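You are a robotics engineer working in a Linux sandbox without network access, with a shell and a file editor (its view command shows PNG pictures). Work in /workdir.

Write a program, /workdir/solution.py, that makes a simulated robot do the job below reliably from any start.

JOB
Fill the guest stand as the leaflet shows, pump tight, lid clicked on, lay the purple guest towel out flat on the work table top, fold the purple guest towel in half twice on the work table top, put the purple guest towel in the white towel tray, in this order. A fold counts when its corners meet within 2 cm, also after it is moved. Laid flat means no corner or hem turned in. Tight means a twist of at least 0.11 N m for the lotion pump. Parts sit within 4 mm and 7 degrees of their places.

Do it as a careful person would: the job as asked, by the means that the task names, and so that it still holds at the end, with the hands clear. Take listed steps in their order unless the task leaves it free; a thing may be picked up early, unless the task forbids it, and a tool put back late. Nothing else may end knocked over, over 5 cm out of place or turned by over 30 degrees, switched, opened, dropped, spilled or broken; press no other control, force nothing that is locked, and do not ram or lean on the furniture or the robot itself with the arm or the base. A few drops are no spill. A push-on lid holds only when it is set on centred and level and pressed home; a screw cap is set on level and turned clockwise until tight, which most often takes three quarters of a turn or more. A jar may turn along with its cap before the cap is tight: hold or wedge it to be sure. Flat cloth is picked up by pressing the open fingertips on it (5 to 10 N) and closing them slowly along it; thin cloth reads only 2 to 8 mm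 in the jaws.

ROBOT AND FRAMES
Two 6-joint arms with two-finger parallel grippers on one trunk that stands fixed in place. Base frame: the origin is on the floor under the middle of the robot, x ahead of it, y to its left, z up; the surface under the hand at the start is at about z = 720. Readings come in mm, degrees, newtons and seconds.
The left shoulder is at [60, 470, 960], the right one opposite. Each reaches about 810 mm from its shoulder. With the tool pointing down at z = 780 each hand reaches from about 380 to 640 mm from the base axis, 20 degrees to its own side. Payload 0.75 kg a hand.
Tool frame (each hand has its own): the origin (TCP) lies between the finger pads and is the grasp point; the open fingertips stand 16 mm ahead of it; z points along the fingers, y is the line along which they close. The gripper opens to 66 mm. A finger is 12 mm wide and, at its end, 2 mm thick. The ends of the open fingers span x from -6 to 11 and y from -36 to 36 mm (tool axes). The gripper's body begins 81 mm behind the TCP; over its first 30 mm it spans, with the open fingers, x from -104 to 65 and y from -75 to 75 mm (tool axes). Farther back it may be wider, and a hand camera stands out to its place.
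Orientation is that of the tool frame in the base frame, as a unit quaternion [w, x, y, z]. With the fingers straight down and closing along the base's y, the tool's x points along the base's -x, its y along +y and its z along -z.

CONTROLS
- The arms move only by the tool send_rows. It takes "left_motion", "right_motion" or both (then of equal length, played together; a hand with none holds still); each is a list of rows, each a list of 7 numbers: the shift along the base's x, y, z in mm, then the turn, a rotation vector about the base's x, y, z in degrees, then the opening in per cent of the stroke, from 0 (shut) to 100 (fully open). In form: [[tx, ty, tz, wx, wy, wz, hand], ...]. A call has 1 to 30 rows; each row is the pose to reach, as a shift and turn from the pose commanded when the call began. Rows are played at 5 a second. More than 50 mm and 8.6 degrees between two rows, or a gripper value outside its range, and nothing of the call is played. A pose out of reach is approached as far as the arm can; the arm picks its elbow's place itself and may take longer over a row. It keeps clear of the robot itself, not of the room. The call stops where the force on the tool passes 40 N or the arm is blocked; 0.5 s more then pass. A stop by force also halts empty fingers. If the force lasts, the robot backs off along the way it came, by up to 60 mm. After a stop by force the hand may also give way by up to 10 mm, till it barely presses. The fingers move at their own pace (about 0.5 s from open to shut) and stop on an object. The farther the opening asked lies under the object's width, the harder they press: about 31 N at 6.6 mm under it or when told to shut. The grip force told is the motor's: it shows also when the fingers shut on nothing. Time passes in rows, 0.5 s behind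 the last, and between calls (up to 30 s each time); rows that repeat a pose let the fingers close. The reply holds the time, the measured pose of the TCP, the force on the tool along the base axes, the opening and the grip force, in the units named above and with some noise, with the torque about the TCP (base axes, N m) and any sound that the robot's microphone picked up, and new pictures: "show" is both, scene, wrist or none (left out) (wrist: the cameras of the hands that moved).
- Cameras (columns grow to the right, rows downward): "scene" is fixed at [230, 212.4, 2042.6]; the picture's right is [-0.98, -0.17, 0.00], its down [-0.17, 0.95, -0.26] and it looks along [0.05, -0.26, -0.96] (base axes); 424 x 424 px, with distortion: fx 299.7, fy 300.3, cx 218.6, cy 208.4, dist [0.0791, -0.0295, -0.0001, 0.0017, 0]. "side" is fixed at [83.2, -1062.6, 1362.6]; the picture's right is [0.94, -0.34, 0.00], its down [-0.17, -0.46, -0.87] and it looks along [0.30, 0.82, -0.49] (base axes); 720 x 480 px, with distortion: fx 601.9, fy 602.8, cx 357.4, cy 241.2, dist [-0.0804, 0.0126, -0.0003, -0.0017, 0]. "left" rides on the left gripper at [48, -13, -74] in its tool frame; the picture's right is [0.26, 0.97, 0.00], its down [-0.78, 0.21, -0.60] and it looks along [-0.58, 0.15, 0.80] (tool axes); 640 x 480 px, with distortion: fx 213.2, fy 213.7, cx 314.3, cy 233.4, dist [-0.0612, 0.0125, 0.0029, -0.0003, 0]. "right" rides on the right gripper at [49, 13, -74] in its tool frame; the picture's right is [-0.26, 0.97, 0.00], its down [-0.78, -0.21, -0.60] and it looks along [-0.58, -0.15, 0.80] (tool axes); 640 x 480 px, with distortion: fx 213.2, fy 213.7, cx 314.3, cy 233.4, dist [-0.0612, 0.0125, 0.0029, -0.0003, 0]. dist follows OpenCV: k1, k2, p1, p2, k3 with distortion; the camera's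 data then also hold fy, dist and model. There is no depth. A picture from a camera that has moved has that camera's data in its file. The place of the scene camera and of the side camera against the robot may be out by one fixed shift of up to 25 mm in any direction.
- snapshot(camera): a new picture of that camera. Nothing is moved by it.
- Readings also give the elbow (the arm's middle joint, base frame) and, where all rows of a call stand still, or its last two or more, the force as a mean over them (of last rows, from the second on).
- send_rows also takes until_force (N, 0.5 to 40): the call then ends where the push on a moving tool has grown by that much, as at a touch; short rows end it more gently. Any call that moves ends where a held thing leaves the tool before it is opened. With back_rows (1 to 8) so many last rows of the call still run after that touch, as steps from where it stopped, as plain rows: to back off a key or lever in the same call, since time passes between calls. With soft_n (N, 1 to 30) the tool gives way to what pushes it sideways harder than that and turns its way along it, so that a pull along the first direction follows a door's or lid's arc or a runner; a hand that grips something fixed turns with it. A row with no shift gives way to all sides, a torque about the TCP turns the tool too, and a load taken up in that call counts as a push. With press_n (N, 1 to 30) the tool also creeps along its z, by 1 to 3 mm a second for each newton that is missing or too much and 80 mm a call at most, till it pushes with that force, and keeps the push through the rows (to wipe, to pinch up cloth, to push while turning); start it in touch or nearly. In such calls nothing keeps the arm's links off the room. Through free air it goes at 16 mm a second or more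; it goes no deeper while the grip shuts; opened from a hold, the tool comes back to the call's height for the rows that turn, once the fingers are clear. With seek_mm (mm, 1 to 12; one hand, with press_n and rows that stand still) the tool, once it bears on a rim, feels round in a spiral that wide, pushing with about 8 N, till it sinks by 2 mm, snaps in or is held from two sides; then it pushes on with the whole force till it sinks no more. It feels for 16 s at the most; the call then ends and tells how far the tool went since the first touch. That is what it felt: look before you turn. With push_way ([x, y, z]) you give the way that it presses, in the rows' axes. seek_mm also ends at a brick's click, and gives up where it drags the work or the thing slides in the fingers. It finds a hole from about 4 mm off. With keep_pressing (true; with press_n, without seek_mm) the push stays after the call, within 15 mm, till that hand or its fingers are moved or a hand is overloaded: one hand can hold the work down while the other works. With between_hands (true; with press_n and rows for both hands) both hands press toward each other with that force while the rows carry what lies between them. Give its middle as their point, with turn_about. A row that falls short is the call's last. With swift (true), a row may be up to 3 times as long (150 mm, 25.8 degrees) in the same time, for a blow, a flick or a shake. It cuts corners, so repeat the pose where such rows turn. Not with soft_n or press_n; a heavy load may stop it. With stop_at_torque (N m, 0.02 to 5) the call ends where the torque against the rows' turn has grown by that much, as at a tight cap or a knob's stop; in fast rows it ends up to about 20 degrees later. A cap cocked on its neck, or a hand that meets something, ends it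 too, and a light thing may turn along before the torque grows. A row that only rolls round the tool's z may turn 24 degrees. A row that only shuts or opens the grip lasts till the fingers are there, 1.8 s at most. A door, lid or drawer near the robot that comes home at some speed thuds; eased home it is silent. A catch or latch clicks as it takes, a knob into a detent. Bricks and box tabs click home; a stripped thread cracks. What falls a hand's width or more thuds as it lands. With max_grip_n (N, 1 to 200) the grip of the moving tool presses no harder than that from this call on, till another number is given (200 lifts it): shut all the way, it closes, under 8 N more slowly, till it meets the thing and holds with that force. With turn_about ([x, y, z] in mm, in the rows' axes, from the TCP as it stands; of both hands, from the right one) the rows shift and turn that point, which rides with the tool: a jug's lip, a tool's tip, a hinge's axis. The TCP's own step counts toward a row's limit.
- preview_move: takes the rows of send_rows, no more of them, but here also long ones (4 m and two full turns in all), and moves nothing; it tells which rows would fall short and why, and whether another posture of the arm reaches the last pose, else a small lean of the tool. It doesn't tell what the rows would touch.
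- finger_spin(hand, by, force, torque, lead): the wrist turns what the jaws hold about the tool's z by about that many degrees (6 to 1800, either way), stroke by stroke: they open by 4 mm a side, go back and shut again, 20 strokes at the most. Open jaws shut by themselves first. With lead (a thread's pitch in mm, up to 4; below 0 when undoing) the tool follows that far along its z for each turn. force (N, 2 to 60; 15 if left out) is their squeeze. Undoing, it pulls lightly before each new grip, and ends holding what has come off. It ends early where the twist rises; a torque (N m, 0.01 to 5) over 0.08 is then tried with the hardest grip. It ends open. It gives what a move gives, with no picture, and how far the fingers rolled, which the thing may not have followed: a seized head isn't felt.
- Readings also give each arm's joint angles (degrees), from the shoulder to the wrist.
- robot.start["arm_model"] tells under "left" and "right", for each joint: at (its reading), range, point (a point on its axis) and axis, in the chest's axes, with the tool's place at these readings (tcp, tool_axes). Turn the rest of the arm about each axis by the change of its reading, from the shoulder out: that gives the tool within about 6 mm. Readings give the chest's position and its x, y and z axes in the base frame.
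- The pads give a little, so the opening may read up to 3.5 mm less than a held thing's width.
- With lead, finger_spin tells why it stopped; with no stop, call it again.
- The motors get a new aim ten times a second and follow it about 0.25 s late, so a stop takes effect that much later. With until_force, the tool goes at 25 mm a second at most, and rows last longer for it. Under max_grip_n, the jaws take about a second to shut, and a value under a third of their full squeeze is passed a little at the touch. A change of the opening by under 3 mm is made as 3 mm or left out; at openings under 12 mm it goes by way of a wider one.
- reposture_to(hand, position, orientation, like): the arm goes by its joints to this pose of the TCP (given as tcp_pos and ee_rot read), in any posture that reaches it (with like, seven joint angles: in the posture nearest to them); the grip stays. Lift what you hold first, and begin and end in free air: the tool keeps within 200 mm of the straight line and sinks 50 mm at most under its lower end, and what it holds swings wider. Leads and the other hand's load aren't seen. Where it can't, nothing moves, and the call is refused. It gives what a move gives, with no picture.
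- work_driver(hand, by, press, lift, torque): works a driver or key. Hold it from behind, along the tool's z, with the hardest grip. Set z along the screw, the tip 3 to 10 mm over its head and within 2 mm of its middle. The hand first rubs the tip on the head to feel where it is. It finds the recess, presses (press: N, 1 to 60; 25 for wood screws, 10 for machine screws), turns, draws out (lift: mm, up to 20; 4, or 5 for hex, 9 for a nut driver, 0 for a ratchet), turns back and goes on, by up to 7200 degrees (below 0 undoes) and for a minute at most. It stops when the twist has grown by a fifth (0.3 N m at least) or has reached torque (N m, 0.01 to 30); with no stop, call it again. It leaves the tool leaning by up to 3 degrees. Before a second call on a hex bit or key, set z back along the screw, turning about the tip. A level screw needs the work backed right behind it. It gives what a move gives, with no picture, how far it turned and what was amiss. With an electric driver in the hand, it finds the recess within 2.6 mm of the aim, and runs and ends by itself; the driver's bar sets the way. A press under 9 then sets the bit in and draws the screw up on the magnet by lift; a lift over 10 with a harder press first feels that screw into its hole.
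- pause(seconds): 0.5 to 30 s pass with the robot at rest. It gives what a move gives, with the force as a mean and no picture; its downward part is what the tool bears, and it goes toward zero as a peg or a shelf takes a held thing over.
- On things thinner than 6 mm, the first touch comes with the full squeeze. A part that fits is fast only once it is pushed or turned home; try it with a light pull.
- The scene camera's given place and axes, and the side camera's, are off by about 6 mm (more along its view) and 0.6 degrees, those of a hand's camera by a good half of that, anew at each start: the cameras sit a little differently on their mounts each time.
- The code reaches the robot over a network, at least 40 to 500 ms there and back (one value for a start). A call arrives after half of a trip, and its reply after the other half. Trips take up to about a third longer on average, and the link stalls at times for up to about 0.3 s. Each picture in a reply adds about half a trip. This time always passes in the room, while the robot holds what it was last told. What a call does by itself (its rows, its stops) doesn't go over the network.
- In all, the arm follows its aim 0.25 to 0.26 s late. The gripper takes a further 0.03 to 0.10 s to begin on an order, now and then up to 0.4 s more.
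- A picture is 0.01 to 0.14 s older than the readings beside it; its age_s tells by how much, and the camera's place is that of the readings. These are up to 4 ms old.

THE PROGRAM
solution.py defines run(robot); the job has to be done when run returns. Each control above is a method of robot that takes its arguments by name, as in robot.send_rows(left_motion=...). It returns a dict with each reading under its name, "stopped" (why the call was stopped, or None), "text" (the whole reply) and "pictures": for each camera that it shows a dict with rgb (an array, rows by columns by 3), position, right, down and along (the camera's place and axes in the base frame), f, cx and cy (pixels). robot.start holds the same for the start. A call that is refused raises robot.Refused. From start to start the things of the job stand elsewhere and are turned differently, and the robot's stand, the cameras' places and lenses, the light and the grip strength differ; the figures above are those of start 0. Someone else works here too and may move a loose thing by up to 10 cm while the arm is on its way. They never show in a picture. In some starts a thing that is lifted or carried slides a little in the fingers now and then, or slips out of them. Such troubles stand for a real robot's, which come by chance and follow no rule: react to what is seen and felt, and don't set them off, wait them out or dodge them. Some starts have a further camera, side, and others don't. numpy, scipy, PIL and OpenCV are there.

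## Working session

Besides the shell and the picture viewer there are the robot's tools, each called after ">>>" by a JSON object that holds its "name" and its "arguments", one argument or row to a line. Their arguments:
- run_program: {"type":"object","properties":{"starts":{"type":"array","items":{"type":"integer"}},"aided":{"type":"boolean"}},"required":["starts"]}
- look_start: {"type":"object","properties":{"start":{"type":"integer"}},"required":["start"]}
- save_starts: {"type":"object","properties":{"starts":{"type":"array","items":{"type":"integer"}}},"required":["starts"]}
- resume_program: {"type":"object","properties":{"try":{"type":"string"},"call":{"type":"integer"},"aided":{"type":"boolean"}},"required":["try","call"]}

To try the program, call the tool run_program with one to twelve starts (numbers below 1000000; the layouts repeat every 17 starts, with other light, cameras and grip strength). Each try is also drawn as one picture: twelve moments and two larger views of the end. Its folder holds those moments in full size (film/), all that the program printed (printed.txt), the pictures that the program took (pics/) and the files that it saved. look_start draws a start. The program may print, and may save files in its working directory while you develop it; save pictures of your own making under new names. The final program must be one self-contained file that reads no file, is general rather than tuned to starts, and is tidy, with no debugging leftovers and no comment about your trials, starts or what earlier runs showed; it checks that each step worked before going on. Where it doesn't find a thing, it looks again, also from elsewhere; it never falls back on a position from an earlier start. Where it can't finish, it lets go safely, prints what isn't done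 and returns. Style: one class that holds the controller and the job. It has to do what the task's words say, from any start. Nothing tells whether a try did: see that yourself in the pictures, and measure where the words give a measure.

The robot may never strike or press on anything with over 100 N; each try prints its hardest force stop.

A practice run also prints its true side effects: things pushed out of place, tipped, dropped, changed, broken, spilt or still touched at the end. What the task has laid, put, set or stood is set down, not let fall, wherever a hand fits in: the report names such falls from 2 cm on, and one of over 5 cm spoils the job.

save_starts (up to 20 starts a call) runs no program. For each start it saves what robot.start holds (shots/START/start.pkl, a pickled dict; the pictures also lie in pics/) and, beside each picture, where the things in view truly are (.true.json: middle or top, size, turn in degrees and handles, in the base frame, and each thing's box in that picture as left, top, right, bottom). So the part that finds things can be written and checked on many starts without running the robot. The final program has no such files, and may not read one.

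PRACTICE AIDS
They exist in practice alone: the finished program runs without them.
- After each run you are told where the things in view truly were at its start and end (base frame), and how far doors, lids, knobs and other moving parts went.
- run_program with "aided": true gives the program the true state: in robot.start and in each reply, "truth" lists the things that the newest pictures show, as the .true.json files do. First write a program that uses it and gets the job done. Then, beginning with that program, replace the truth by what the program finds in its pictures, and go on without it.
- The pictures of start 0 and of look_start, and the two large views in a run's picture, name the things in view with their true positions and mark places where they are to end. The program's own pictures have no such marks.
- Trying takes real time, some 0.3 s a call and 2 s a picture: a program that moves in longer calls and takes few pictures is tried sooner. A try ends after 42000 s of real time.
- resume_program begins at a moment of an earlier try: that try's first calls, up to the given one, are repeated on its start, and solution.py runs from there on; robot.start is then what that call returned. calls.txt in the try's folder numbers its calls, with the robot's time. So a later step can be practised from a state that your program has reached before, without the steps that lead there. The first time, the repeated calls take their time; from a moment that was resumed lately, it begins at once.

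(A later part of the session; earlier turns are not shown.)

```bash
cd /workdir/dev; sed -n 1,360p job_stand.py
```

```text
    # ------------------------------------------------------------ where the things are

    def where(self, name):
        """The middle of a thing's foot."""
        board, point = self.stands[name]
        return apply(self.board(board), point)

    def note(self, name, point):
        board = 'stand' if self.over('stand', point) else 'blue tray'
        self.stands[name] = board, apply(inverse(self.board(board)), point)

    def over(self, board, points, margin=0.0):
        return (np.abs(apply(inverse(self.board(board)), points)[..., :2]) < np.add(BOARDS[board][:2], margin)).all(-1)

    def ground(self, points):
        """The height of what a thing would stand on at these points."""
        return TABLE + np.where(self.over('stand', points), STAND_TOP, np.where(self.over('blue tray', points), TRAY_FLOOR, 0))

    def cylinders(self, skip=()):
        """All that stands about, as upright cylinders (x, y, radius, foot, top)."""
        out = []
        for name in self.stands:
            if name not in skip and name != self.load:
                x, y, z = self.where(name)
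                solids = FIXTURES.get(name) or THINGS[name].solids
                out += [(x, y, radius, z + foot, z + top) for radius, foot, top in solids]
        return out

    def load_mask(self, view):
        """Where the thing in the hand hides the room."""
        mask = np.zeros_like(view.hidden)
        if self.load in THINGS and view.hand == 'right':
            for radius, foot, top in THINGS[self.load].solids:
                points = apply(self.in_hand, surface_of([(0, 0, radius + 1.5, foot, top)]))
                pixels = project(view.pic, self.mount['right'], points)
                cv2.fillConvexPoly(mask, cv2.convexHull(np.round(pixels).astype(np.int32)), 1)
        return mask

    def check(self, name, view, foot=None):
        """Fit a standing thing near foot, or near where it was; gives its foot and how well it fits."""
        foot = self.where(name) if foot is None else foot
        others = self.cylinders([name])
        pose, _, share = fit_round(THINGS[name], view, frame(foot), [4, 4, 0.6, 0.2, 0.2, 0.1], others, hidden=view.covered)
        return pose[:3, 3], share * (tint_share(THINGS[name], view, pose, others) > 0.25)

    def search(self, name, view, middle, span):
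        """Search a view for a standing thing within span of middle; tells whether it was found."""
        steps = np.arange(-span, span, 3.0)
        feet = np.stack(np.meshgrid(middle[0] + steps, middle[1] + steps, TABLE), -1).reshape(-1, 3)
        feet[:, 2] = self.ground(feet) + PUMP_FOOT * (name == 'pump')
        for x, y, radius, _, _ in self.cylinders([name, 'holder']):
            feet = feet[np.hypot(feet[:, 0] - x, feet[:, 1] - y) > radius + THINGS[name].solids[0][0] - 6]
        if name == 'pump':
            feet = feet[self.over('blue tray', feet, -10)]
        fits = [(score, *self.check(name, view, foot)) for score, foot in round_guesses(THINGS[name], view, feet, 5)]
        _, foot, share = max(fits, key=lambda fit: fit[2] + 0.5 * fit[0], default=(0, None, 0))
        if share > 0.45:
            self.note(name, foot)
        return share > 0.45

    def look_down(self, hand, point, height=270.0, heading=0.0):
        """Take a view from over point, or from as near to there as the arm reaches."""
        out = turn([0, 0, self.bearing(hand, point)])
        for lean, outward, back in ((-10, 0, 0), (0, 0, 30), (0, 10, 70), (0, 25, 130), (0, 35, 200)):
            axes = turn(-outward * out[:, 1]) @ tool_axes(heading, lean)
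            goal = tool_at(np.r_[point[:2], TABLE + height] - back * out[:, 0], axes, self.mount[hand][:3, 3])
            goal[0, 3] = max(goal[0, 3], PEDESTAL[0] + 70)
            if self.room_in_joints(hand, goal) > 4:
                break
        self.travel(hand, goal, STROKE, show=True)
        return self.look(hand)

    def views_of(self, hand, point, first=270):
        """Views of a place, from one side after another."""
        for x, y, height, heading in ((0, 0, first, 0), (-20, -40, 290, 30), (-20, 50, 290, -30), (50, 0, 340, 0), (0, 0, 230, 60)):
            yield self.look_down(hand, np.add(point[:2], [x, y]), height, heading)

    def locate_board(self, hand, name, point):
        self.known.discard(name)
        if not any(self.find_board(view, name) for view in self.views_of(hand, point)):
            raise Trouble(f'the {name} was not found')

    def locate(self, name, point, span=130, height=270):
        """Find a standing thing anew; gives the view that showed it."""
        self.stands.pop(name, None)
        for view in self.views_of('right', point, height):
            if self.search(name, view, point, span):
                return view
        raise Trouble(f'the {name} was not found')

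    def survey(self):
        """Find the tray, the stand and all that is to go onto it."""
        view = self.look('right')
        for name, ahead in (('blue tray', 0), ('stand', 150)):
            if not self.find_board(view, name):
                self.locate_board('right', name, self.pose('right')[:2, 3] + [ahead, 0])
        self.note('socket', apply(self.board('stand'), SOCKET * [1, 1, 0]))
        for board, names in (('stand', ['lid']), ('blue tray', ['mug', 'flask', 'soap', 'dish', 'pot', 'pump'])):
            view = self.look_down('right', self.board(board)[:3, 3])
            for name in [name for name in names if not self.search(name, view, self.board(board)[:3, 3], 130)]:
                self.locate(name, self.board(board)[:3, 3], 220)
        self.note('holder', self.where('pump') - [0, 0, PUMP_FOOT])

    # ------------------------------------------------------------ keeping clear

    def room_in_joints(self, hand, goal):
        """How far, in degrees, the joints stay from their limits with the tool at goal; negative if out of reach."""
        bearing, heading = self.bearing(hand, goal[:3, 3] - 200 * goal[:3, 2]), heading_of(goal)
        side = 1 if hand == 'right' else -1
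        return self.joints_for(hand, goal, np.array([side * bearing, 25, 80, 0, 70, side * wrap(bearing - heading)]))[1]

    def obstacles(self, skip=()):
        points = [[(PEDESTAL[0] - back, y, z) for y in range(-650, 650, 20)
                   for back, z in ((0, PEDESTAL[1]), (0, PEDESTAL[1] - 25), (25, PEDESTAL[1]), (50, PEDESTAL[1]))]]
        if self.cylinders(skip):
            points.append(surface_of(self.cylinders(skip)))
        return np.concatenate(points + [self.top_of(board) for board in ('stand', 'white tray') if board in self.known])

    def top_of(self, board, step=20.0):
        """Points all over a board, at the height of its top or rim."""
        a, b, z = BOARDS[board]
        x, y = np.meshgrid(*[np.linspace(-half, half, int(2 + 2 * half / step)) for half in (a, b)])
        return apply(self.board(board), np.c_[x.ravel(), y.ravel(), np.full(x.size, z)])

    def room(self, hand, pose, opening, points, with_load=False):
        """The least distance of the hand, and of its load if asked, from the points."""
        points = points[np.linalg.norm(points - pose[:3, 3], axis=1) < 240]
        if not len(points):
            return 100.0
        room = room_between(hand_boxes(hand, opening), pose, points)
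        if with_load and hand == 'right' and self.load:
            local = apply(inverse(pose @ self.in_hand), points)
            radius, length = BULK[self.load]
            beyond = np.c_[np.hypot(local[:, 0], local[:, 1]) - radius, -local[:, 2], local[:, 2] - length]
            room = min(room, np.linalg.norm(beyond.clip(0), axis=1).min())
        return room

    def travel(self, hand, goal, opening=None, **options):
        """Go up, across and down to goal, no higher than is needed to clear everything."""
        start, points = self.pose(hand), np.r_[self.obstacles(), hand_points(OTHER[hand], self.pose(OTHER[hand]))]
        size = max(self.gap(hand), opening or 0)
        steps = int(2 + np.abs(offset(goal, start) / [15, 15, 1e3, 10, 10, 10]).max())
        for height in np.arange(min(start[2, 3], goal[2, 3]), 1100, 8.0):
            tops = [lifted(pose, max(0, height - pose[2, 3])) for pose in (start, goal)]
            way = self.way_round(hand, *tops)
            poses = along_path(way, np.linspace(0, 1, len(way)), np.linspace(0, 1, steps + 1))
            if min(self.room(hand, pose, size, points, True) for pose in poses) > 9:
                break
        stopped = self.move(hand, way + [goal], opening, **options)
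        if stopped:
            self.move(hand, lifted(self.pose(hand), 40))
            raise Trouble(f'the {hand} arm was stopped: {stopped}')

    def way_round(self, hand, start, goal):
        """Poses from start, about where the hand is, to goal that turn it the way round which its wrist allows."""
        bearings = [self.bearing(hand, pose[:3, 3] - 200 * pose[:3, 2]) for pose in (start, goal)]
        bearings[0] += SIDE[hand] * self.q[hand][5]
        ends = [bearing + wrap(heading_of(pose) - bearing) for bearing, pose in zip(bearings, (start, goal))]
        unturned = frame(goal[:3, 3], turn([0, 0, ends[0] - ends[1]]) @ goal[:3, :3])
        shares = np.linspace(0, 1, 2 + int(abs(ends[1] - ends[0]) / 45))
        return [frame(pose[:3, 3], turn([0, 0, share * (ends[1] - ends[0])]) @ pose[:3, :3])
                for pose, share in zip(along_path([start, unturned], [0, 1], shares), shares)]

    def roomiest(self, poses, opening, skip, rise=60.0):
        """Of (cost, pose) pairs for the right hand, the reachable pose with most room, at and above it."""
        points = self.obstacles(skip)
        rooms = [min(self.room('right', lifted(pose, up), opening, points) for up in (0, 15, 30)) for _, pose in poses]
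        order = np.argsort([cost - min(room, 14) for room, (cost, _) in zip(rooms, poses)])
        for least, margin in ((min(4, max(rooms) - 2), 9), (0, 3)):
            for k in order:
                if rooms[k] > max(0, least) and all(self.room_in_joints('right', lifted(poses[k][1], up)) > margin for up in (-5, rise)):
                    return poses[k][1]
        raise Trouble('there is no room for the hand')

    # ------------------------------------------------------------ picking up and setting down

    def lean_for(self, point):
        """How far the tool has to lean outward to reach point with ease, and to keep off the standing brush."""
        tall = self.obstacles()
        tall = tall[(tall[:, 2] > TABLE + 120) & (tall[:, 0] > PEDESTAL[0])]
        for lean in (0, 8, 16, 24):
            poses = [tool_at(point, tool_axes(heading, lean), PAD) for heading in range(10, 51, 10)]
            if self.room_in_joints('right', poses[0]) > 7 and max(self.room('right', pose, 40, tall) for pose in poses) > 13:
                return lean
        return 30

    def pick(self, name, goal, headings=HEADINGS):
        """Take a standing thing between the fingers and lift it a little, held so that it can be set down at goal."""
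        thing = THINGS[name]
        (width, height), top = thing.grip, max(solid[2] for solid in thing.solids)
        opening = min(STROKE, max(width + 16, 36))
        for _ in range(5):
            foot = self.where(name)
            lean = max(self.lean_for(point + [0, 0, height]) for point in (foot, goal))
            grasp = self.roomiest([(abs(heading - headings[0]) / 30, tool_at(foot + [0, 0, height], tool_axes(heading, lean), PAD))
                                   for heading in headings], opening, [name] + ['holder'] * (name == 'pump'))
            self.travel('right', lifted(grasp, top - height + 30), opening, show=True)
            for rise in (top - height + 8, 0):
                seen, share = self.check(name, self.look('right'))
                if share < 0.4 or np.linalg.norm(seen - foot) > 8:
                    break
                self.note(name, seen)
                grasp = tool_at(np.r_[seen[:2], foot[2] + height], grasp[:3, :3], PAD)
                if rise:
                    self.move('right', lifted(grasp, rise), speed=60, show=True)
            else:
                self.settle('right', lifted(grasp, top - height + 8), 1.5)
                self.move('right', grasp, speed=40, until_force=12)
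                if self.pose('right')[2, 3] < grasp[2, 3] + 4.5 and self.close_on(name, grasp):
                    return
                self.grip({'right': opening})
            self.move('right', lifted(self.pose('right'), top - height + 10))
            self.locate(name, foot)
        raise Trouble(f'the {name} could not be picked up')

    def close_on(self, name, grasp):
        width = THINGS[name].grip[0]
        self.settle('right', grasp, 1.5, 2)
        self.grip({'right': max(0.0, width - 12)}, 5)
        if abs(self.gap('right') + 1.5 - width) > 4:
            return False
        self.in_hand = inverse(self.pose('right')) @ frame(self.where(name))
        self.in_hand[1, 3] *= 0.3
        self.load, self.taken_at = name, self.pose('right')
        return True

    def holds(self):
        return self.gap('right') > self.opening['right'] + 5

    def see_load(self, view):
        """Measure how the load lies in the fingers, also if it has slid or tipped; tells whether it was seen there."""
        thing, tool = THINGS[self.load], self.pose('right')
        if not self.holds():
            return False
        pose, pads = tool @ self.in_hand, apply(tool, PAD)
        lever = np.eye(6)
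        lever[:3, 3:] = np.radians(np.cross(np.eye(3), pose[:3, 3] - pads)).T
        mix = lever @ np.kron(np.eye(2), tool[:3, :3]) * [1.5, 0.8, 1.5, 1.0, 2.0, 0.2]
        fits = [fit_round(thing, view, pose, mix @ mix.T * (0.05 if self.load == 'brush' else 1))]
        for slides, tips in (((4, 8, 13, -4), (0,)), ((0, 5, 10), (-7, 7, -14, 14, -22, 22))):
            if max(fit[2] for fit in fits) < 0.62:
                fits += [fit_round(thing, view, nudged(pose, lever @ np.r_[0, 0, -slide, tip * tool[:3, 1]]), mix @ mix.T)
                         for slide in slides for tip in tips]
        pose, _, share = max(fits, key=lambda fit: fit[2] + 0.06 * (fit is fits[0]))
        say('    load', len(fits), round(share, 2), (inverse(tool) @ pose)[:3, 3], turn_of(pose[:3, :3])[:2])
        if share > 0.4 and self.load == 'pump':
            x, y, z = pose[:3, 3]
            tip, _, seen = fit_round(TUBE, view, pose, [1.5, 1.5, 0.1, 0.1, 0.1, 0.1], [(x, y, 13.3, z + 33, z + 47.5)], (5, 3, 2))
            say('    tip', round(seen, 2), tip[:3, 3] - pose[:3, 3])
            if seen > 0.6:
                swing = np.degrees(np.cross(tip[:3, 3] - pose[:3, 3], pose[:3, 2]) / 45)
                pose = frame(tip[:3, 3], turn(swing) @ pose[:3, :3])
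        if share > 0.4:
            self.in_hand = inverse(tool) @ pose
        return share > 0.4

    def holding(self, foot, heading):
        """The tool pose in which the load stands upright with its foot at foot."""
        axes = tool_axes(heading)
        up = axes @ self.in_hand[:3, 2]
        tilt = np.cross(up, [0, 0, 1])
        return tool_at(foot, turn(unit(tilt) * np.degrees(np.arccos(min(1.0, up[2])))) @ axes, self.in_hand[:3, 3])

    def load_foot(self):
        return (self.pose('right') @ self.in_hand)[:3, 3]

    def align(self, target, heading, within, under=None):
        """Bring the load's foot to target(), by sight; under is the thing that it is to go onto."""
        for _ in range(6):
            view = self.look('right')
            if not self.see_load(view):
                raise Trouble(f'the {self.load} slipped')
            if under:
                foot, share = self.check(under, view)
                say('    under', round(share, 2), foot - self.where(under))
                if share > 0.3 and np.linalg.norm(foot - self.where(under)) < 3:
                    self.note(under, np.r_[foot[:2], self.where(under)[2]])
            goal, miss = self.holding(target(), heading), self.load_foot() - target()
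            if self.room('right', goal, self.gap('right'), self.obstacles([under])) < -2 or self.room_in_joints('right', goal) < 0:
                raise Trouble(f'the {self.load} has tipped in the fingers')
            if np.hypot(*miss[:2]) < within and abs(miss[2]) < 2 and np.abs(offset(goal, self.pose('right'))[3:]).max() < 1:
                break
            if self.move('right', nudged(goal, np.r_[miss * 0.15, 0, 0, 0]), speed=40, show=True):
                raise Trouble(f'the {self.load} could not be brought over its place')
        say('  aligned', _, miss)

    def carry(self, target, rise, skip=(), headings=HEADINGS):
        """Carry the load until its foot hovers by rise over target; gives the hand's heading."""
        poses = [(abs(heading) / 30, self.holding(target, heading)) for heading in headings]
        best = self.roomiest(poses, min(STROKE, self.gap('right') + 14), skip, rise + 25)
        self.travel('right', lifted(best, rise), speed=100, show=True)
        return next(heading for heading, (_, pose) in zip(headings, poses) if pose is best)

    def lower(self, foot, heading):
        """Lower the load toward foot, with the soft arm as a spring; gives how far above it the load has stayed."""
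        self.move('right', self.holding(foot, heading), speed=25, touch=True)
        return self.load_foot()[2] - foot[2]

    def hook(self, rim, heading, side):
        """Tip the load, lower its near side past a rim, draw it against that, which centres it, and level it.

        side is 1 for a cap that goes over the rim and -1 for a foot that goes into it."""
        out, left = turn([0, 0, self.bearing('right', rim)])[:, :2].T

        def pose(shift, rise, force, tilt):
            foot = self.pressing('right', rim + side * shift * out + [0, 0, rise], force)
            return tool_at(foot, turn(-tilt * left) @ self.holding(foot, heading)[:3, :3], self.in_hand[:3, 3])

        self.move('right', [pose(-4, 7, 0, 8), pose(-4, -1, 2.5, 8)], speed=25, touch=True)
        self.move('right', pose(2, -2.5, 2.5, 8), speed=15, touch=True)
        self.move('right', pose(1.5, -5.5, 2.5, -1), speed=10, touch=True, show=True)
        self.see_load(self.look('right'))

    def insert(self, place, depth, heading, within=0.7, under=None, force=2.5, probe=1.5, straight=8):
        """Lower the load onto place(), which lies by depth under the rim that it has to pass.

        The camera tells distance poorly, so further tries lie by probe nearer and farther;
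        after so many straight tries the load is hooked in."""
        for count, shift in enumerate((0, -1, 1, 0, -2, 2, -1, 1)[:straight + 4]):
            def seat(rise=0.0):
                return place() + (count < straight) * shift * probe * turn([0, 0, heading])[:, 0] + [0, 0, rise]

            if count < straight:
                self.align(lambda: seat(depth + 4), heading, within, under)
                self.lower(seat(max(-2, depth - 8)), heading)
            else:
                self.align(lambda: seat(depth + 7), heading, 1.2)
                self.hook(seat(depth), heading, -1)
            say('  lowered', self.load_foot()[2] - seat(depth - 8)[2], self.load_foot() - seat(), self.reply['right_force'])
            if self.load_foot()[2] < seat(depth - 3.5)[2]:
                self.lower(self.pressing('right', seat(), force), heading)
                say('  seated', self.load_foot() - seat(), self.reply['right_force'])
                if self.load_foot()[2] < seat(min(5, depth / 2))[2]:
                    return
            self.move('right', lifted(self.pose('right'), seat(depth + 7)[2] - self.load_foot()[2]), speed=40, show=True)
        raise Trouble(f'the {self.load} would not go into its place')

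    def let_go(self):
        """Open the fingers and draw the hand up clear of the load."""
        name, top = self.load, BULK[self.load][1]
        self.move('right', self.pose('right'))
        self.note(name, self.load_foot())
        self.load = None
        self.grip({'right': min(STROKE, self.gap('right') + 14)}, 4)
        tips = apply(self.pose('right'), TIP)[2]
        self.move('right', lifted(self.pose('right'), self.where(name)[2] + top + 15 - tips), speed=70, show=True)

    # ------------------------------------------------------------ filling the stand

    def place_of(self, name):
        """Where the foot of a thing belongs."""
        well, height = PLACES[name]
        return apply(self.board('stand'), [*WELLS[well][:2], STAND_TOP - WELL_DEPTH + height])

    def seat(self, name):
        """Stand a thing in its well."""
        self.pick(name, self.place_of(name))
        heading = self.carry(self.place_of(name), WELL_DEPTH + 12)
        self.insert(lambda: self.place_of(name), WELL_DEPTH, heading, straight=0 if name == 'dish' else 1)
```

```bash
cd /workdir/dev; sed -n 360,700p job_stand.py
```

```text
        self.insert(lambda: self.place_of(name), WELL_DEPTH, heading, straight=0 if name == 'dish' else 1)
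        self.empty.discard(name)
        self.let_go()
        self.confirm(name)

    def confirm(self, name):
        """See that a thing which has just been let go stands in its place."""
        place = self.place_of(name)
        foot, share = self.check(name, self.look('right'), place)
        say('check', name, foot - place, round(share, 2), rel(self.robot, name))
        if share > 0.4 and np.linalg.norm(foot - place) < 2.5:
            return self.note(name, (foot + place) / 2)
        foot, share = self.check(name, self.look_down('right', place - [40, 0, 0], 240), self.place_of(name))
        say('check again', foot - self.place_of(name), round(share, 2))
        if (share < 0.3 or np.linalg.norm(foot - self.place_of(name)) > 5) and name not in ('soap', 'lid'):
            raise Trouble(f'the {name} is not in its place')
        self.note(name, self.place_of(name))

    def spare_spot(self, name, grasp=None):
        """A free spot of the tray for a thing, out of the way of the hand at grasp; the far right is filled first."""
        (radius, top), others = BULK[name], self.cylinders([name])
        spots = np.array([(x, y, TRAY_FLOOR) for x in range(-20, 78 - int(radius), 3) for y in range(-72, 73, 3)])

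        def room_at(p):
            gaps = [np.hypot(p[0] - x, p[1] - y) - r - radius for x, y, r, _, _ in others]
            if grasp is not None and min(gaps) > 0:
                gaps.append(self.room('right', grasp, 22, surface_of([(p[0], p[1], radius, p[2], p[2] + top)])))
            return min(*gaps, 9)

        places = apply(self.board('blue tray'), spots)
        return places[np.argmax([room_at(p) for p in places] + spots @ [0.04, -0.004, 0])]

    def set_aside(self, spot):
        heading = self.carry(spot, 12)
        self.see_load(self.look('right'))
        self.move('right', self.holding(spot + [0, 0, 6], heading), speed=40)
        self.lower(spot - [0, 0, 4], heading)
        self.let_go()

    def put_back(self):
        """Return a load that cannot stand by itself to where it was taken from."""
        self.travel('right', lifted(self.taken_at, 50), speed=100)
        self.settle('right', lifted(self.taken_at, 50))
        self.move('right', self.taken_at, speed=40, until_force=12)
        self.load = None
        self.grip({'right': self.gap('right') + 14})
        self.move('right', lifted(self.pose('right'), 50), speed=70)

    def park(self, name, grasp=None):
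        """Set a thing aside on the tray, out of the way of the hand at grasp."""
        spot = self.spare_spot(name, grasp)
        self.pick(name, spot)
        self.set_aside(spot)

    def lay_soap(self):
        self.pick('soap', self.place_of('soap'))
        heading = self.carry(self.place_of('soap'), 22, ['dish'])
        self.insert(lambda: self.place_of('soap'), 8, heading, 1.2)
        self.let_go()
        self.confirm('soap')

    def close_pot(self):
        """Set the lid on the pot and press it until it clicks."""
        self.pick('lid', self.place_of('lid'))

        def rim(rise=0.0):
            return self.where('pot') + [0, 0, BULK['pot'][1] + rise]

        heading, self.heard = self.carry(rim(), 14, ['pot']), ''
        for force in (14, 18, 22, 26):
            self.align(lambda: rim(7), heading, 1.2)
            self.hook(rim(), heading, 1)
            say('  lowered', self.load_foot()[2] - rim(-8)[2], self.load_foot() - rim(), self.heard)
            if 'snap' not in self.heard:
                self.call('send_rows', right_motion=[[0.0] * 6 + [self.opening['right'] * 100 / STROKE]] * 5, press_n=force, seek_mm=6)
                say('  lid', force, self.load_foot() - rim(), self.heard)
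            if 'snap' not in self.heard and self.load_foot()[2] < rim(-4)[2]:
                self.bear_down(heading, force + 6)
                say('  lid', force + 6, self.load_foot() - rim(), self.heard)
            if 'snap' in self.heard:
                self.let_go()
                return self.confirm('lid')
            self.move('right', lifted(self.pose('right'), 30), speed=40, show=True)
        raise Trouble('the lid would not click on')

    def nozzle_bearing(self, view, pose):
        """Which way the nozzle of the pump at pose points, in degrees about its axis."""
        angles = np.arange(-180, 180, 3.0)
        gold = view.lab[..., 2] * (1 - view.hidden)

        def level(side):
            points = [apply(frame(axes=turn([0, 0, a])), [(r, side, NOZZLE[1]) for r in range(15, 24, 2)]) for a in angles]
            return sample(gold, project(view.pic, view.cam, apply(pose, points))).mean(1)

        return angles[np.argmax(level(0) - np.maximum(level(-5), level(5)))]

    def heading(self, hand='right'):
        return heading_of(self.pose(hand))

    def bearing(self, hand, point):
        """The direction of a point from the hand's shoulder."""
        out = point[:2] - self.arm[hand]['points'][0][:2]
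        return np.degrees(np.arctan2(out[1], out[0]))

    def pressing(self, hand, point, force):
        """Where to aim so that the arm presses straight down on point with about that force; it is softer at long reach."""
        stiffness = 0.8 * (490 / np.clip(self.reach(hand, point), 390, 620)) ** 2.2
        return point - force / stiffness * (turn([0, 0, self.bearing(hand, point)]) @ [0.47, 0, 1])

    def set_pump(self):
        """Take the pump from its holder, hang it into the flask and start its thread."""
        view = self.locate('pump', self.where('pump'), 110, 210)
        self.note('holder', self.where('pump') - [0, 0, PUMP_FOOT])
        nozzle = wrap(self.nozzle_bearing(view, frame(self.where('pump'))), 180)
        self.pick('pump', self.place_of('pump'), [nozzle + side for side in (30, 15, 0, -20)])
        self.move('right', lifted(self.pose('right'), 56), speed=40)

        def neck(rise=0.0):
            return self.where('flask') + [0, 0, PUMP_LOOSE + rise]

        heading = self.carry(neck(), 50, ['flask'], [self.bearing('right', neck()) + 155])
        self.insert(lambda: neck(12), 64 - PUMP_LOOSE, heading, 0.7, 'flask', 0)
        for _ in range(3):
            self.align(lambda: neck(9), heading, 0.9, 'flask')
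            if self.lower(neck(-2), heading) < 4.8:
                break
        self.bear_down(heading, 6)
        self.twist(heading, 310)
        self.in_hand = inverse(self.pose('right')) @ frame(neck(-2.0))
        self.let_go()

    def see_pump(self):
        """Measure the pump on the flask; gives where its nozzle points."""
        view = self.look('right')
        foot, share = self.check('flask', view)
        if share > 0.3 and np.linalg.norm(foot - self.place_of('flask')) < 2.5:
            self.note('flask', np.r_[foot[:2], self.place_of('flask')[2]])
        guess = np.r_[self.where('flask')[:2], self.where('pump')[2]]
        pose, _, share = fit_round(THINGS['pump'], view, frame(guess), [0.5, 0.5, 2, 0.3, 0.3, 0.1])
        say('  pump seen', round(share, 2), pose[:3, 3] - self.place_of('flask'), rel(self.robot, 'pump'), rel(self.robot, 'flask'))
        height = np.clip(pose[2, 3] - self.where('flask')[2], PLACES['pump'][1], PUMP_LOOSE)
        self.note('pump', self.where('flask') + [0, 0, height] if share > 0.5 else guess)
        return self.nozzle_bearing(view, frame(self.where('pump')))

    def take_head(self, highest):
        """Grip the pump's head, clear of the nozzle, with the fingertips on its collar."""
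        heading = highest - max(0.0, (highest - self.see_pump() + 24) % 180 - 48)

        def grasp(rise):
            return tool_at(self.where('pump') + [0, 0, COLLAR + rise], tool_axes(heading), PAD)

        self.move('right', self.way_round('right', self.pose('right'), grasp(28)), 36, speed=80, show=True)
        self.see_pump()
        for _ in range(4):
            self.move('right', grasp(1.5), speed=40)
            self.settle('right', grasp(1.5), 1.2)
            self.grip({'right': 0}, 5)
            say('  head', self.gap('right'), apply(self.pose('right'), PAD) - self.place_of('flask'))
            if abs(self.gap('right') - 15.5) < 3:
                break
            self.note('pump', self.where('pump') + [0, 0, 2.5 * np.sign(self.gap('right') - 15.5)])
            self.grip({'right': 36})
        else:
            raise Trouble('the pump could not be gripped')
        self.load, self.in_hand = 'pump', inverse(self.pose('right')) @ frame(np.r_[apply(self.pose('right'), PAD)[:2], self.where('pump')[2]])
        self.in_hand[0, 3] = (inverse(self.pose('right')) @ frame(self.where('pump')))[0, 3]
        return heading

    def bear_down(self, heading, force):
        """Press the load down with about that force, without pushing it aside."""
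        foot = np.r_[self.where(PLACES[self.load][0])[:2], self.load_foot()[2]]
        pads, aim = apply(self.holding(foot, heading), PAD), self.pressing('right', foot, force)
        self.move('right', self.pose('right'))
        for _ in range(3):
            if self.move('right', self.holding(aim, heading), speed=25, pressed=True):
                break
            miss = (apply(self.pose('right'), PAD) - pads) * [1, 1, 0]
            say('    press', miss, self.reply['right_force'], self.load_foot()[2] - foot[2], extra(self.reply))
            if np.linalg.norm(miss) < 1.5 and -3 < self.push('right') - force < 6:
                break
            aim = self.pressing('right', aim - miss, np.clip(force - self.push('right'), -3, 8))

    def twist(self, heading, by):
        """Turn the pump clockwise as it is pressed; gives the new heading and whether the pump resists."""
        aim = (self.goal['right'] @ self.in_hand)[:3, 3]
        stopped = self.move('right', [self.holding(aim - [0, 0, a / 120], heading - a) for a in np.linspace(0, by, int(2 + by / 10))],
                            pressed=True, stop_at_torque=TWIST)
        heading += wrap(self.heading() - heading + by / 2) - by / 2
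        felt = -self.reading('right')[:3, 2] @ self.reply['right_wrist_torque']
        say('  turn', round(heading), self.load_foot() - self.place_of('flask'), self.reply['right_force'], round(felt, 2), bool(stopped))
        return heading, 'torque' in (stopped or '') or felt > TWIST

    def screw_pump(self):
        """Screw the pump down until it sits low and resists again and again; pressing holds the flask still."""
        middle = self.bearing('right', self.where('flask'))
        for force in (11, 20, 21, 22, 23, 24):
            heading, resisted = self.take_head(middle + 158), 0
            self.bear_down(heading, force)
            while heading > middle - 150 and resisted < 3:
                heading, resists = self.twist(heading, min(50, heading - middle + 158))
                resisted = (resisted + 1) * resists
                if resisted < 3 and self.push('right') < force - 5:
                    self.bear_down(heading, force)
            self.let_go()
            self.see_pump()
            if resisted > 2 and self.where('pump')[2] < self.place_of('pump')[2] + 2:
                return
        raise Trouble('the pump would not get tight')

    def face_nozzle(self):
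        """Turn the flask in its well, by the pump, until the nozzle points to the front as in the leaflet."""
        middle = self.bearing('right', self.where('flask'))
        for _ in range(3):
            by = (self.see_pump() - heading_of(self.board('stand')) - 180 + 20) % 360 - 20
            say('  nozzle off', by)
            if abs(by) < 6:
                return
            heading = self.take_head(middle + min(158, by / 2 + 90))
            foot, by = self.load_foot(), min(by, heading - middle + 158)
            self.move('right', [self.holding(foot, heading - a) for a in np.linspace(0, by, int(2 + abs(by) / 10))])
            self.let_go()

    # ------------------------------------------------------------ the toothbrush

    def find_brush(self):
        """The pose of the lying brush, and its covariance."""
        for view in self.views_of('right', self.board('blue tray')[:3, 3], 220):
            fits = [fit_round(THINGS['brush'], view, guess, [4, 4, 5, 1.5, 1.5, 4], self.cylinders())
                    for guess in brush_guesses(view, TABLE + 18)]
            pose, cov, share = max(fits, key=lambda fit: fit[2])
            say('  brush', share, pose[:3, 3], pose[:3, 2] * 57.3)
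            if share > 0.75:
                return pose, cov
        raise Trouble('the toothbrush was not found')

    def brush_grasp(self, lying, skip=()):
        """A slanting grip on the handle, rolled about it as far as the hand needs for room."""
        left = unit(np.cross([0, 0, 1], lying[:3, 2]))
        axes = np.c_[lying[:3, 2], left, np.cross(lying[:3, 2], left)]
        point = apply(lying, [0, 0, THINGS['brush'].grip[1]])
        depth = 7.0 if point[2] > self.ground(point) + 10 else 10.0
        return self.roomiest([(abs(roll) / 5, tool_at(point, axes @ turn([roll, 0, 0]) @ tool_axes(0, -20), [3, 0, depth]))
                              for roll in range(-35, 36, 5)], 22, skip)

    def pick_brush(self):
        self.stands.pop('brush', None)
        for _ in range(5):
            lying, cov = self.find_brush()
            grasp = self.brush_grasp(lying, ['pot'])
            if self.room('right', grasp, 22, surface_of(self.cylinders(set(self.stands) - {'pot'}))) < 4:
                self.park('pot', grasp)
                continue
            in_hand = inverse(grasp) @ lying
            self.travel('right', lifted(grasp @ frame([0, 0, -22]), 30), 30, show=True)
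            for back in (22, 0):
                seen, cov, share = fit_round(THINGS['brush'], self.look('right'), lying, cov + np.diag([1, 1, 0.6, 0.3, 0.3, 0.5]) ** 2, self.cylinders())
                say('  brush', share, seen[:3, 3], seen[:3, 2] * 57.3)
                if share < 0.45:
                    break
                swing = np.degrees(np.cross(lying[:3, 2], seen[:3, 2]))
                lying = frame(seen[:3, 3], turn(swing) @ lying[:3, :3])
                grasp = lying @ inverse(in_hand)
                if back:
                    self.move('right', grasp @ frame([0, 0, -back]), 22, speed=60, show=True)
            else:
                self.settle('right', grasp @ frame([0, 0, -22]), 1.5)
                self.move('right', grasp, speed=30)
                self.settle('right', grasp, 1.2, 2)
                self.grip({'right': 0}, 5)
                say('  closed', self.gap('right'), (inverse(self.pose('right')) @ lying)[:3, 3], in_hand[:3, 3])
                if abs(self.gap('right') - 10.5) < 3:
                    in_hand[[0, 2], 3] = (inverse(self.pose('right')) @ lying)[[0, 2], 3]
                    self.load, self.in_hand, self.taken_at = 'brush', in_hand, self.pose('right')
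                    return self.move('right', lifted(self.pose('right'), 30), speed=50, show=True)
                self.grip({'right': 22})
            self.move('right', [self.pose('right') @ frame([0, 0, -22]), lifted(self.pose('right') @ frame([0, 0, -22]), 30)])
        raise Trouble('the toothbrush could not be picked up')

    def stand_brush(self):
        """Turn the brush upright and lower it into its socket."""
        self.pick_brush()
        self.see_load(self.look('right'))

        def seat():
            return self.where('socket') + [0, 0, SOCKET[2] - SOCKET_DEPTH]

        self.travel('right', tool_at(seat() + [-15, -25, 130], tool_axes(60, 10)), speed=100, show=True)
        self.see_load(self.look('right'))
        self.travel('right', self.holding(seat() + [-25, -45, SOCKET_DEPTH + 25], 60), speed=100, show=True)
        self.see_load(self.look('right'))
        heading = self.carry(seat(), SOCKET_DEPTH + 12, ['socket'], (45, 60, 75))
        self.insert(seat, SOCKET_DEPTH, heading, force=0, probe=2.5)
        self.empty.discard('socket')
        self.move('right', self.pose('right'))
        self.load = None
        self.note('brush', seat())
        self.grip({'right': 26}, 4)
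        back = self.pose('right') @ frame([0, 0, -45])
        self.move('right', [back, lifted(back, 120), tool_at(seat() + [-20, -35, 200], tool_axes(heading), PAD)], speed=100)

    def over_brush(self, heading, rise, shift=(0.0, 0.0), ahead=0.0):
        """The pose with the fingertips by rise over the top of the standing brush."""
        return tool_at(self.where('brush') + np.r_[shift, BULK['brush'][1] + rise], tool_axes(heading), TIP + [ahead, 0, 0])

    def see_bristles(self):
        """How far the top of the standing brush is off the socket's axis, and which way the bristles point."""
        for heading in (0, 50, -50):
            self.travel('right', self.over_brush(heading, 30), 30, show=True)
            lean, bearing, fit = fit_brush_head(self.look('right'), self.where('brush') - [0, 0, 1.5])
            say('  bristles', lean, bearing, fit, rel(self.robot, 'brush'))
            if fit > 0.6:
                return lean + 1.5 * turn([0, 0, heading])[:2, 0], bearing
        raise Trouble('the toothbrush does not stand in its socket')

    def face_bristles(self):
        """Take the standing brush by its flat head, set it upright and turn the bristles as in the leaflet."""
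        for turns in range(4):
            lean, bearing = self.see_bristles()
            wanted = heading_of(self.board('stand')) - 90
            if turns and abs(wrap(bearing - wanted)) < 20 and (np.linalg.norm(lean) < 4.5 or turns == 3):
                return
            start, end, ahead = (wrap(bearing + 180), wanted + 180, 1.8) if abs(bearing) > 40 else (bearing, wanted, -2.5)
            self.move('right', self.way_round('right', self.pose('right'), self.over_brush(start, 10, lean, ahead)), speed=60)
            self.settle('right', self.over_brush(start, 10, lean, ahead), 1.2)
            if not self.move('right', self.over_brush(start, -11, lean, ahead), speed=40, until_force=12):
                self.grip({'right': 0}, 6)
                say('  gap', self.gap('right'))
                shares = np.linspace(0, 1, int(2 + abs(end - start) / 10))
                path = [self.over_brush(start + s * (end - start), -10.5, (1 - s) * lean + s * np.array([0, 1.5]), ahead) for s in shares]
                self.move('right', path, speed=40)
                self.settle('right', path[-1], 1.0)
                self.grip({'right': 26}, 5)
            self.move('right', lifted(self.pose('right'), 30), speed=60)
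        raise Trouble('the toothbrush could not be turned')
```

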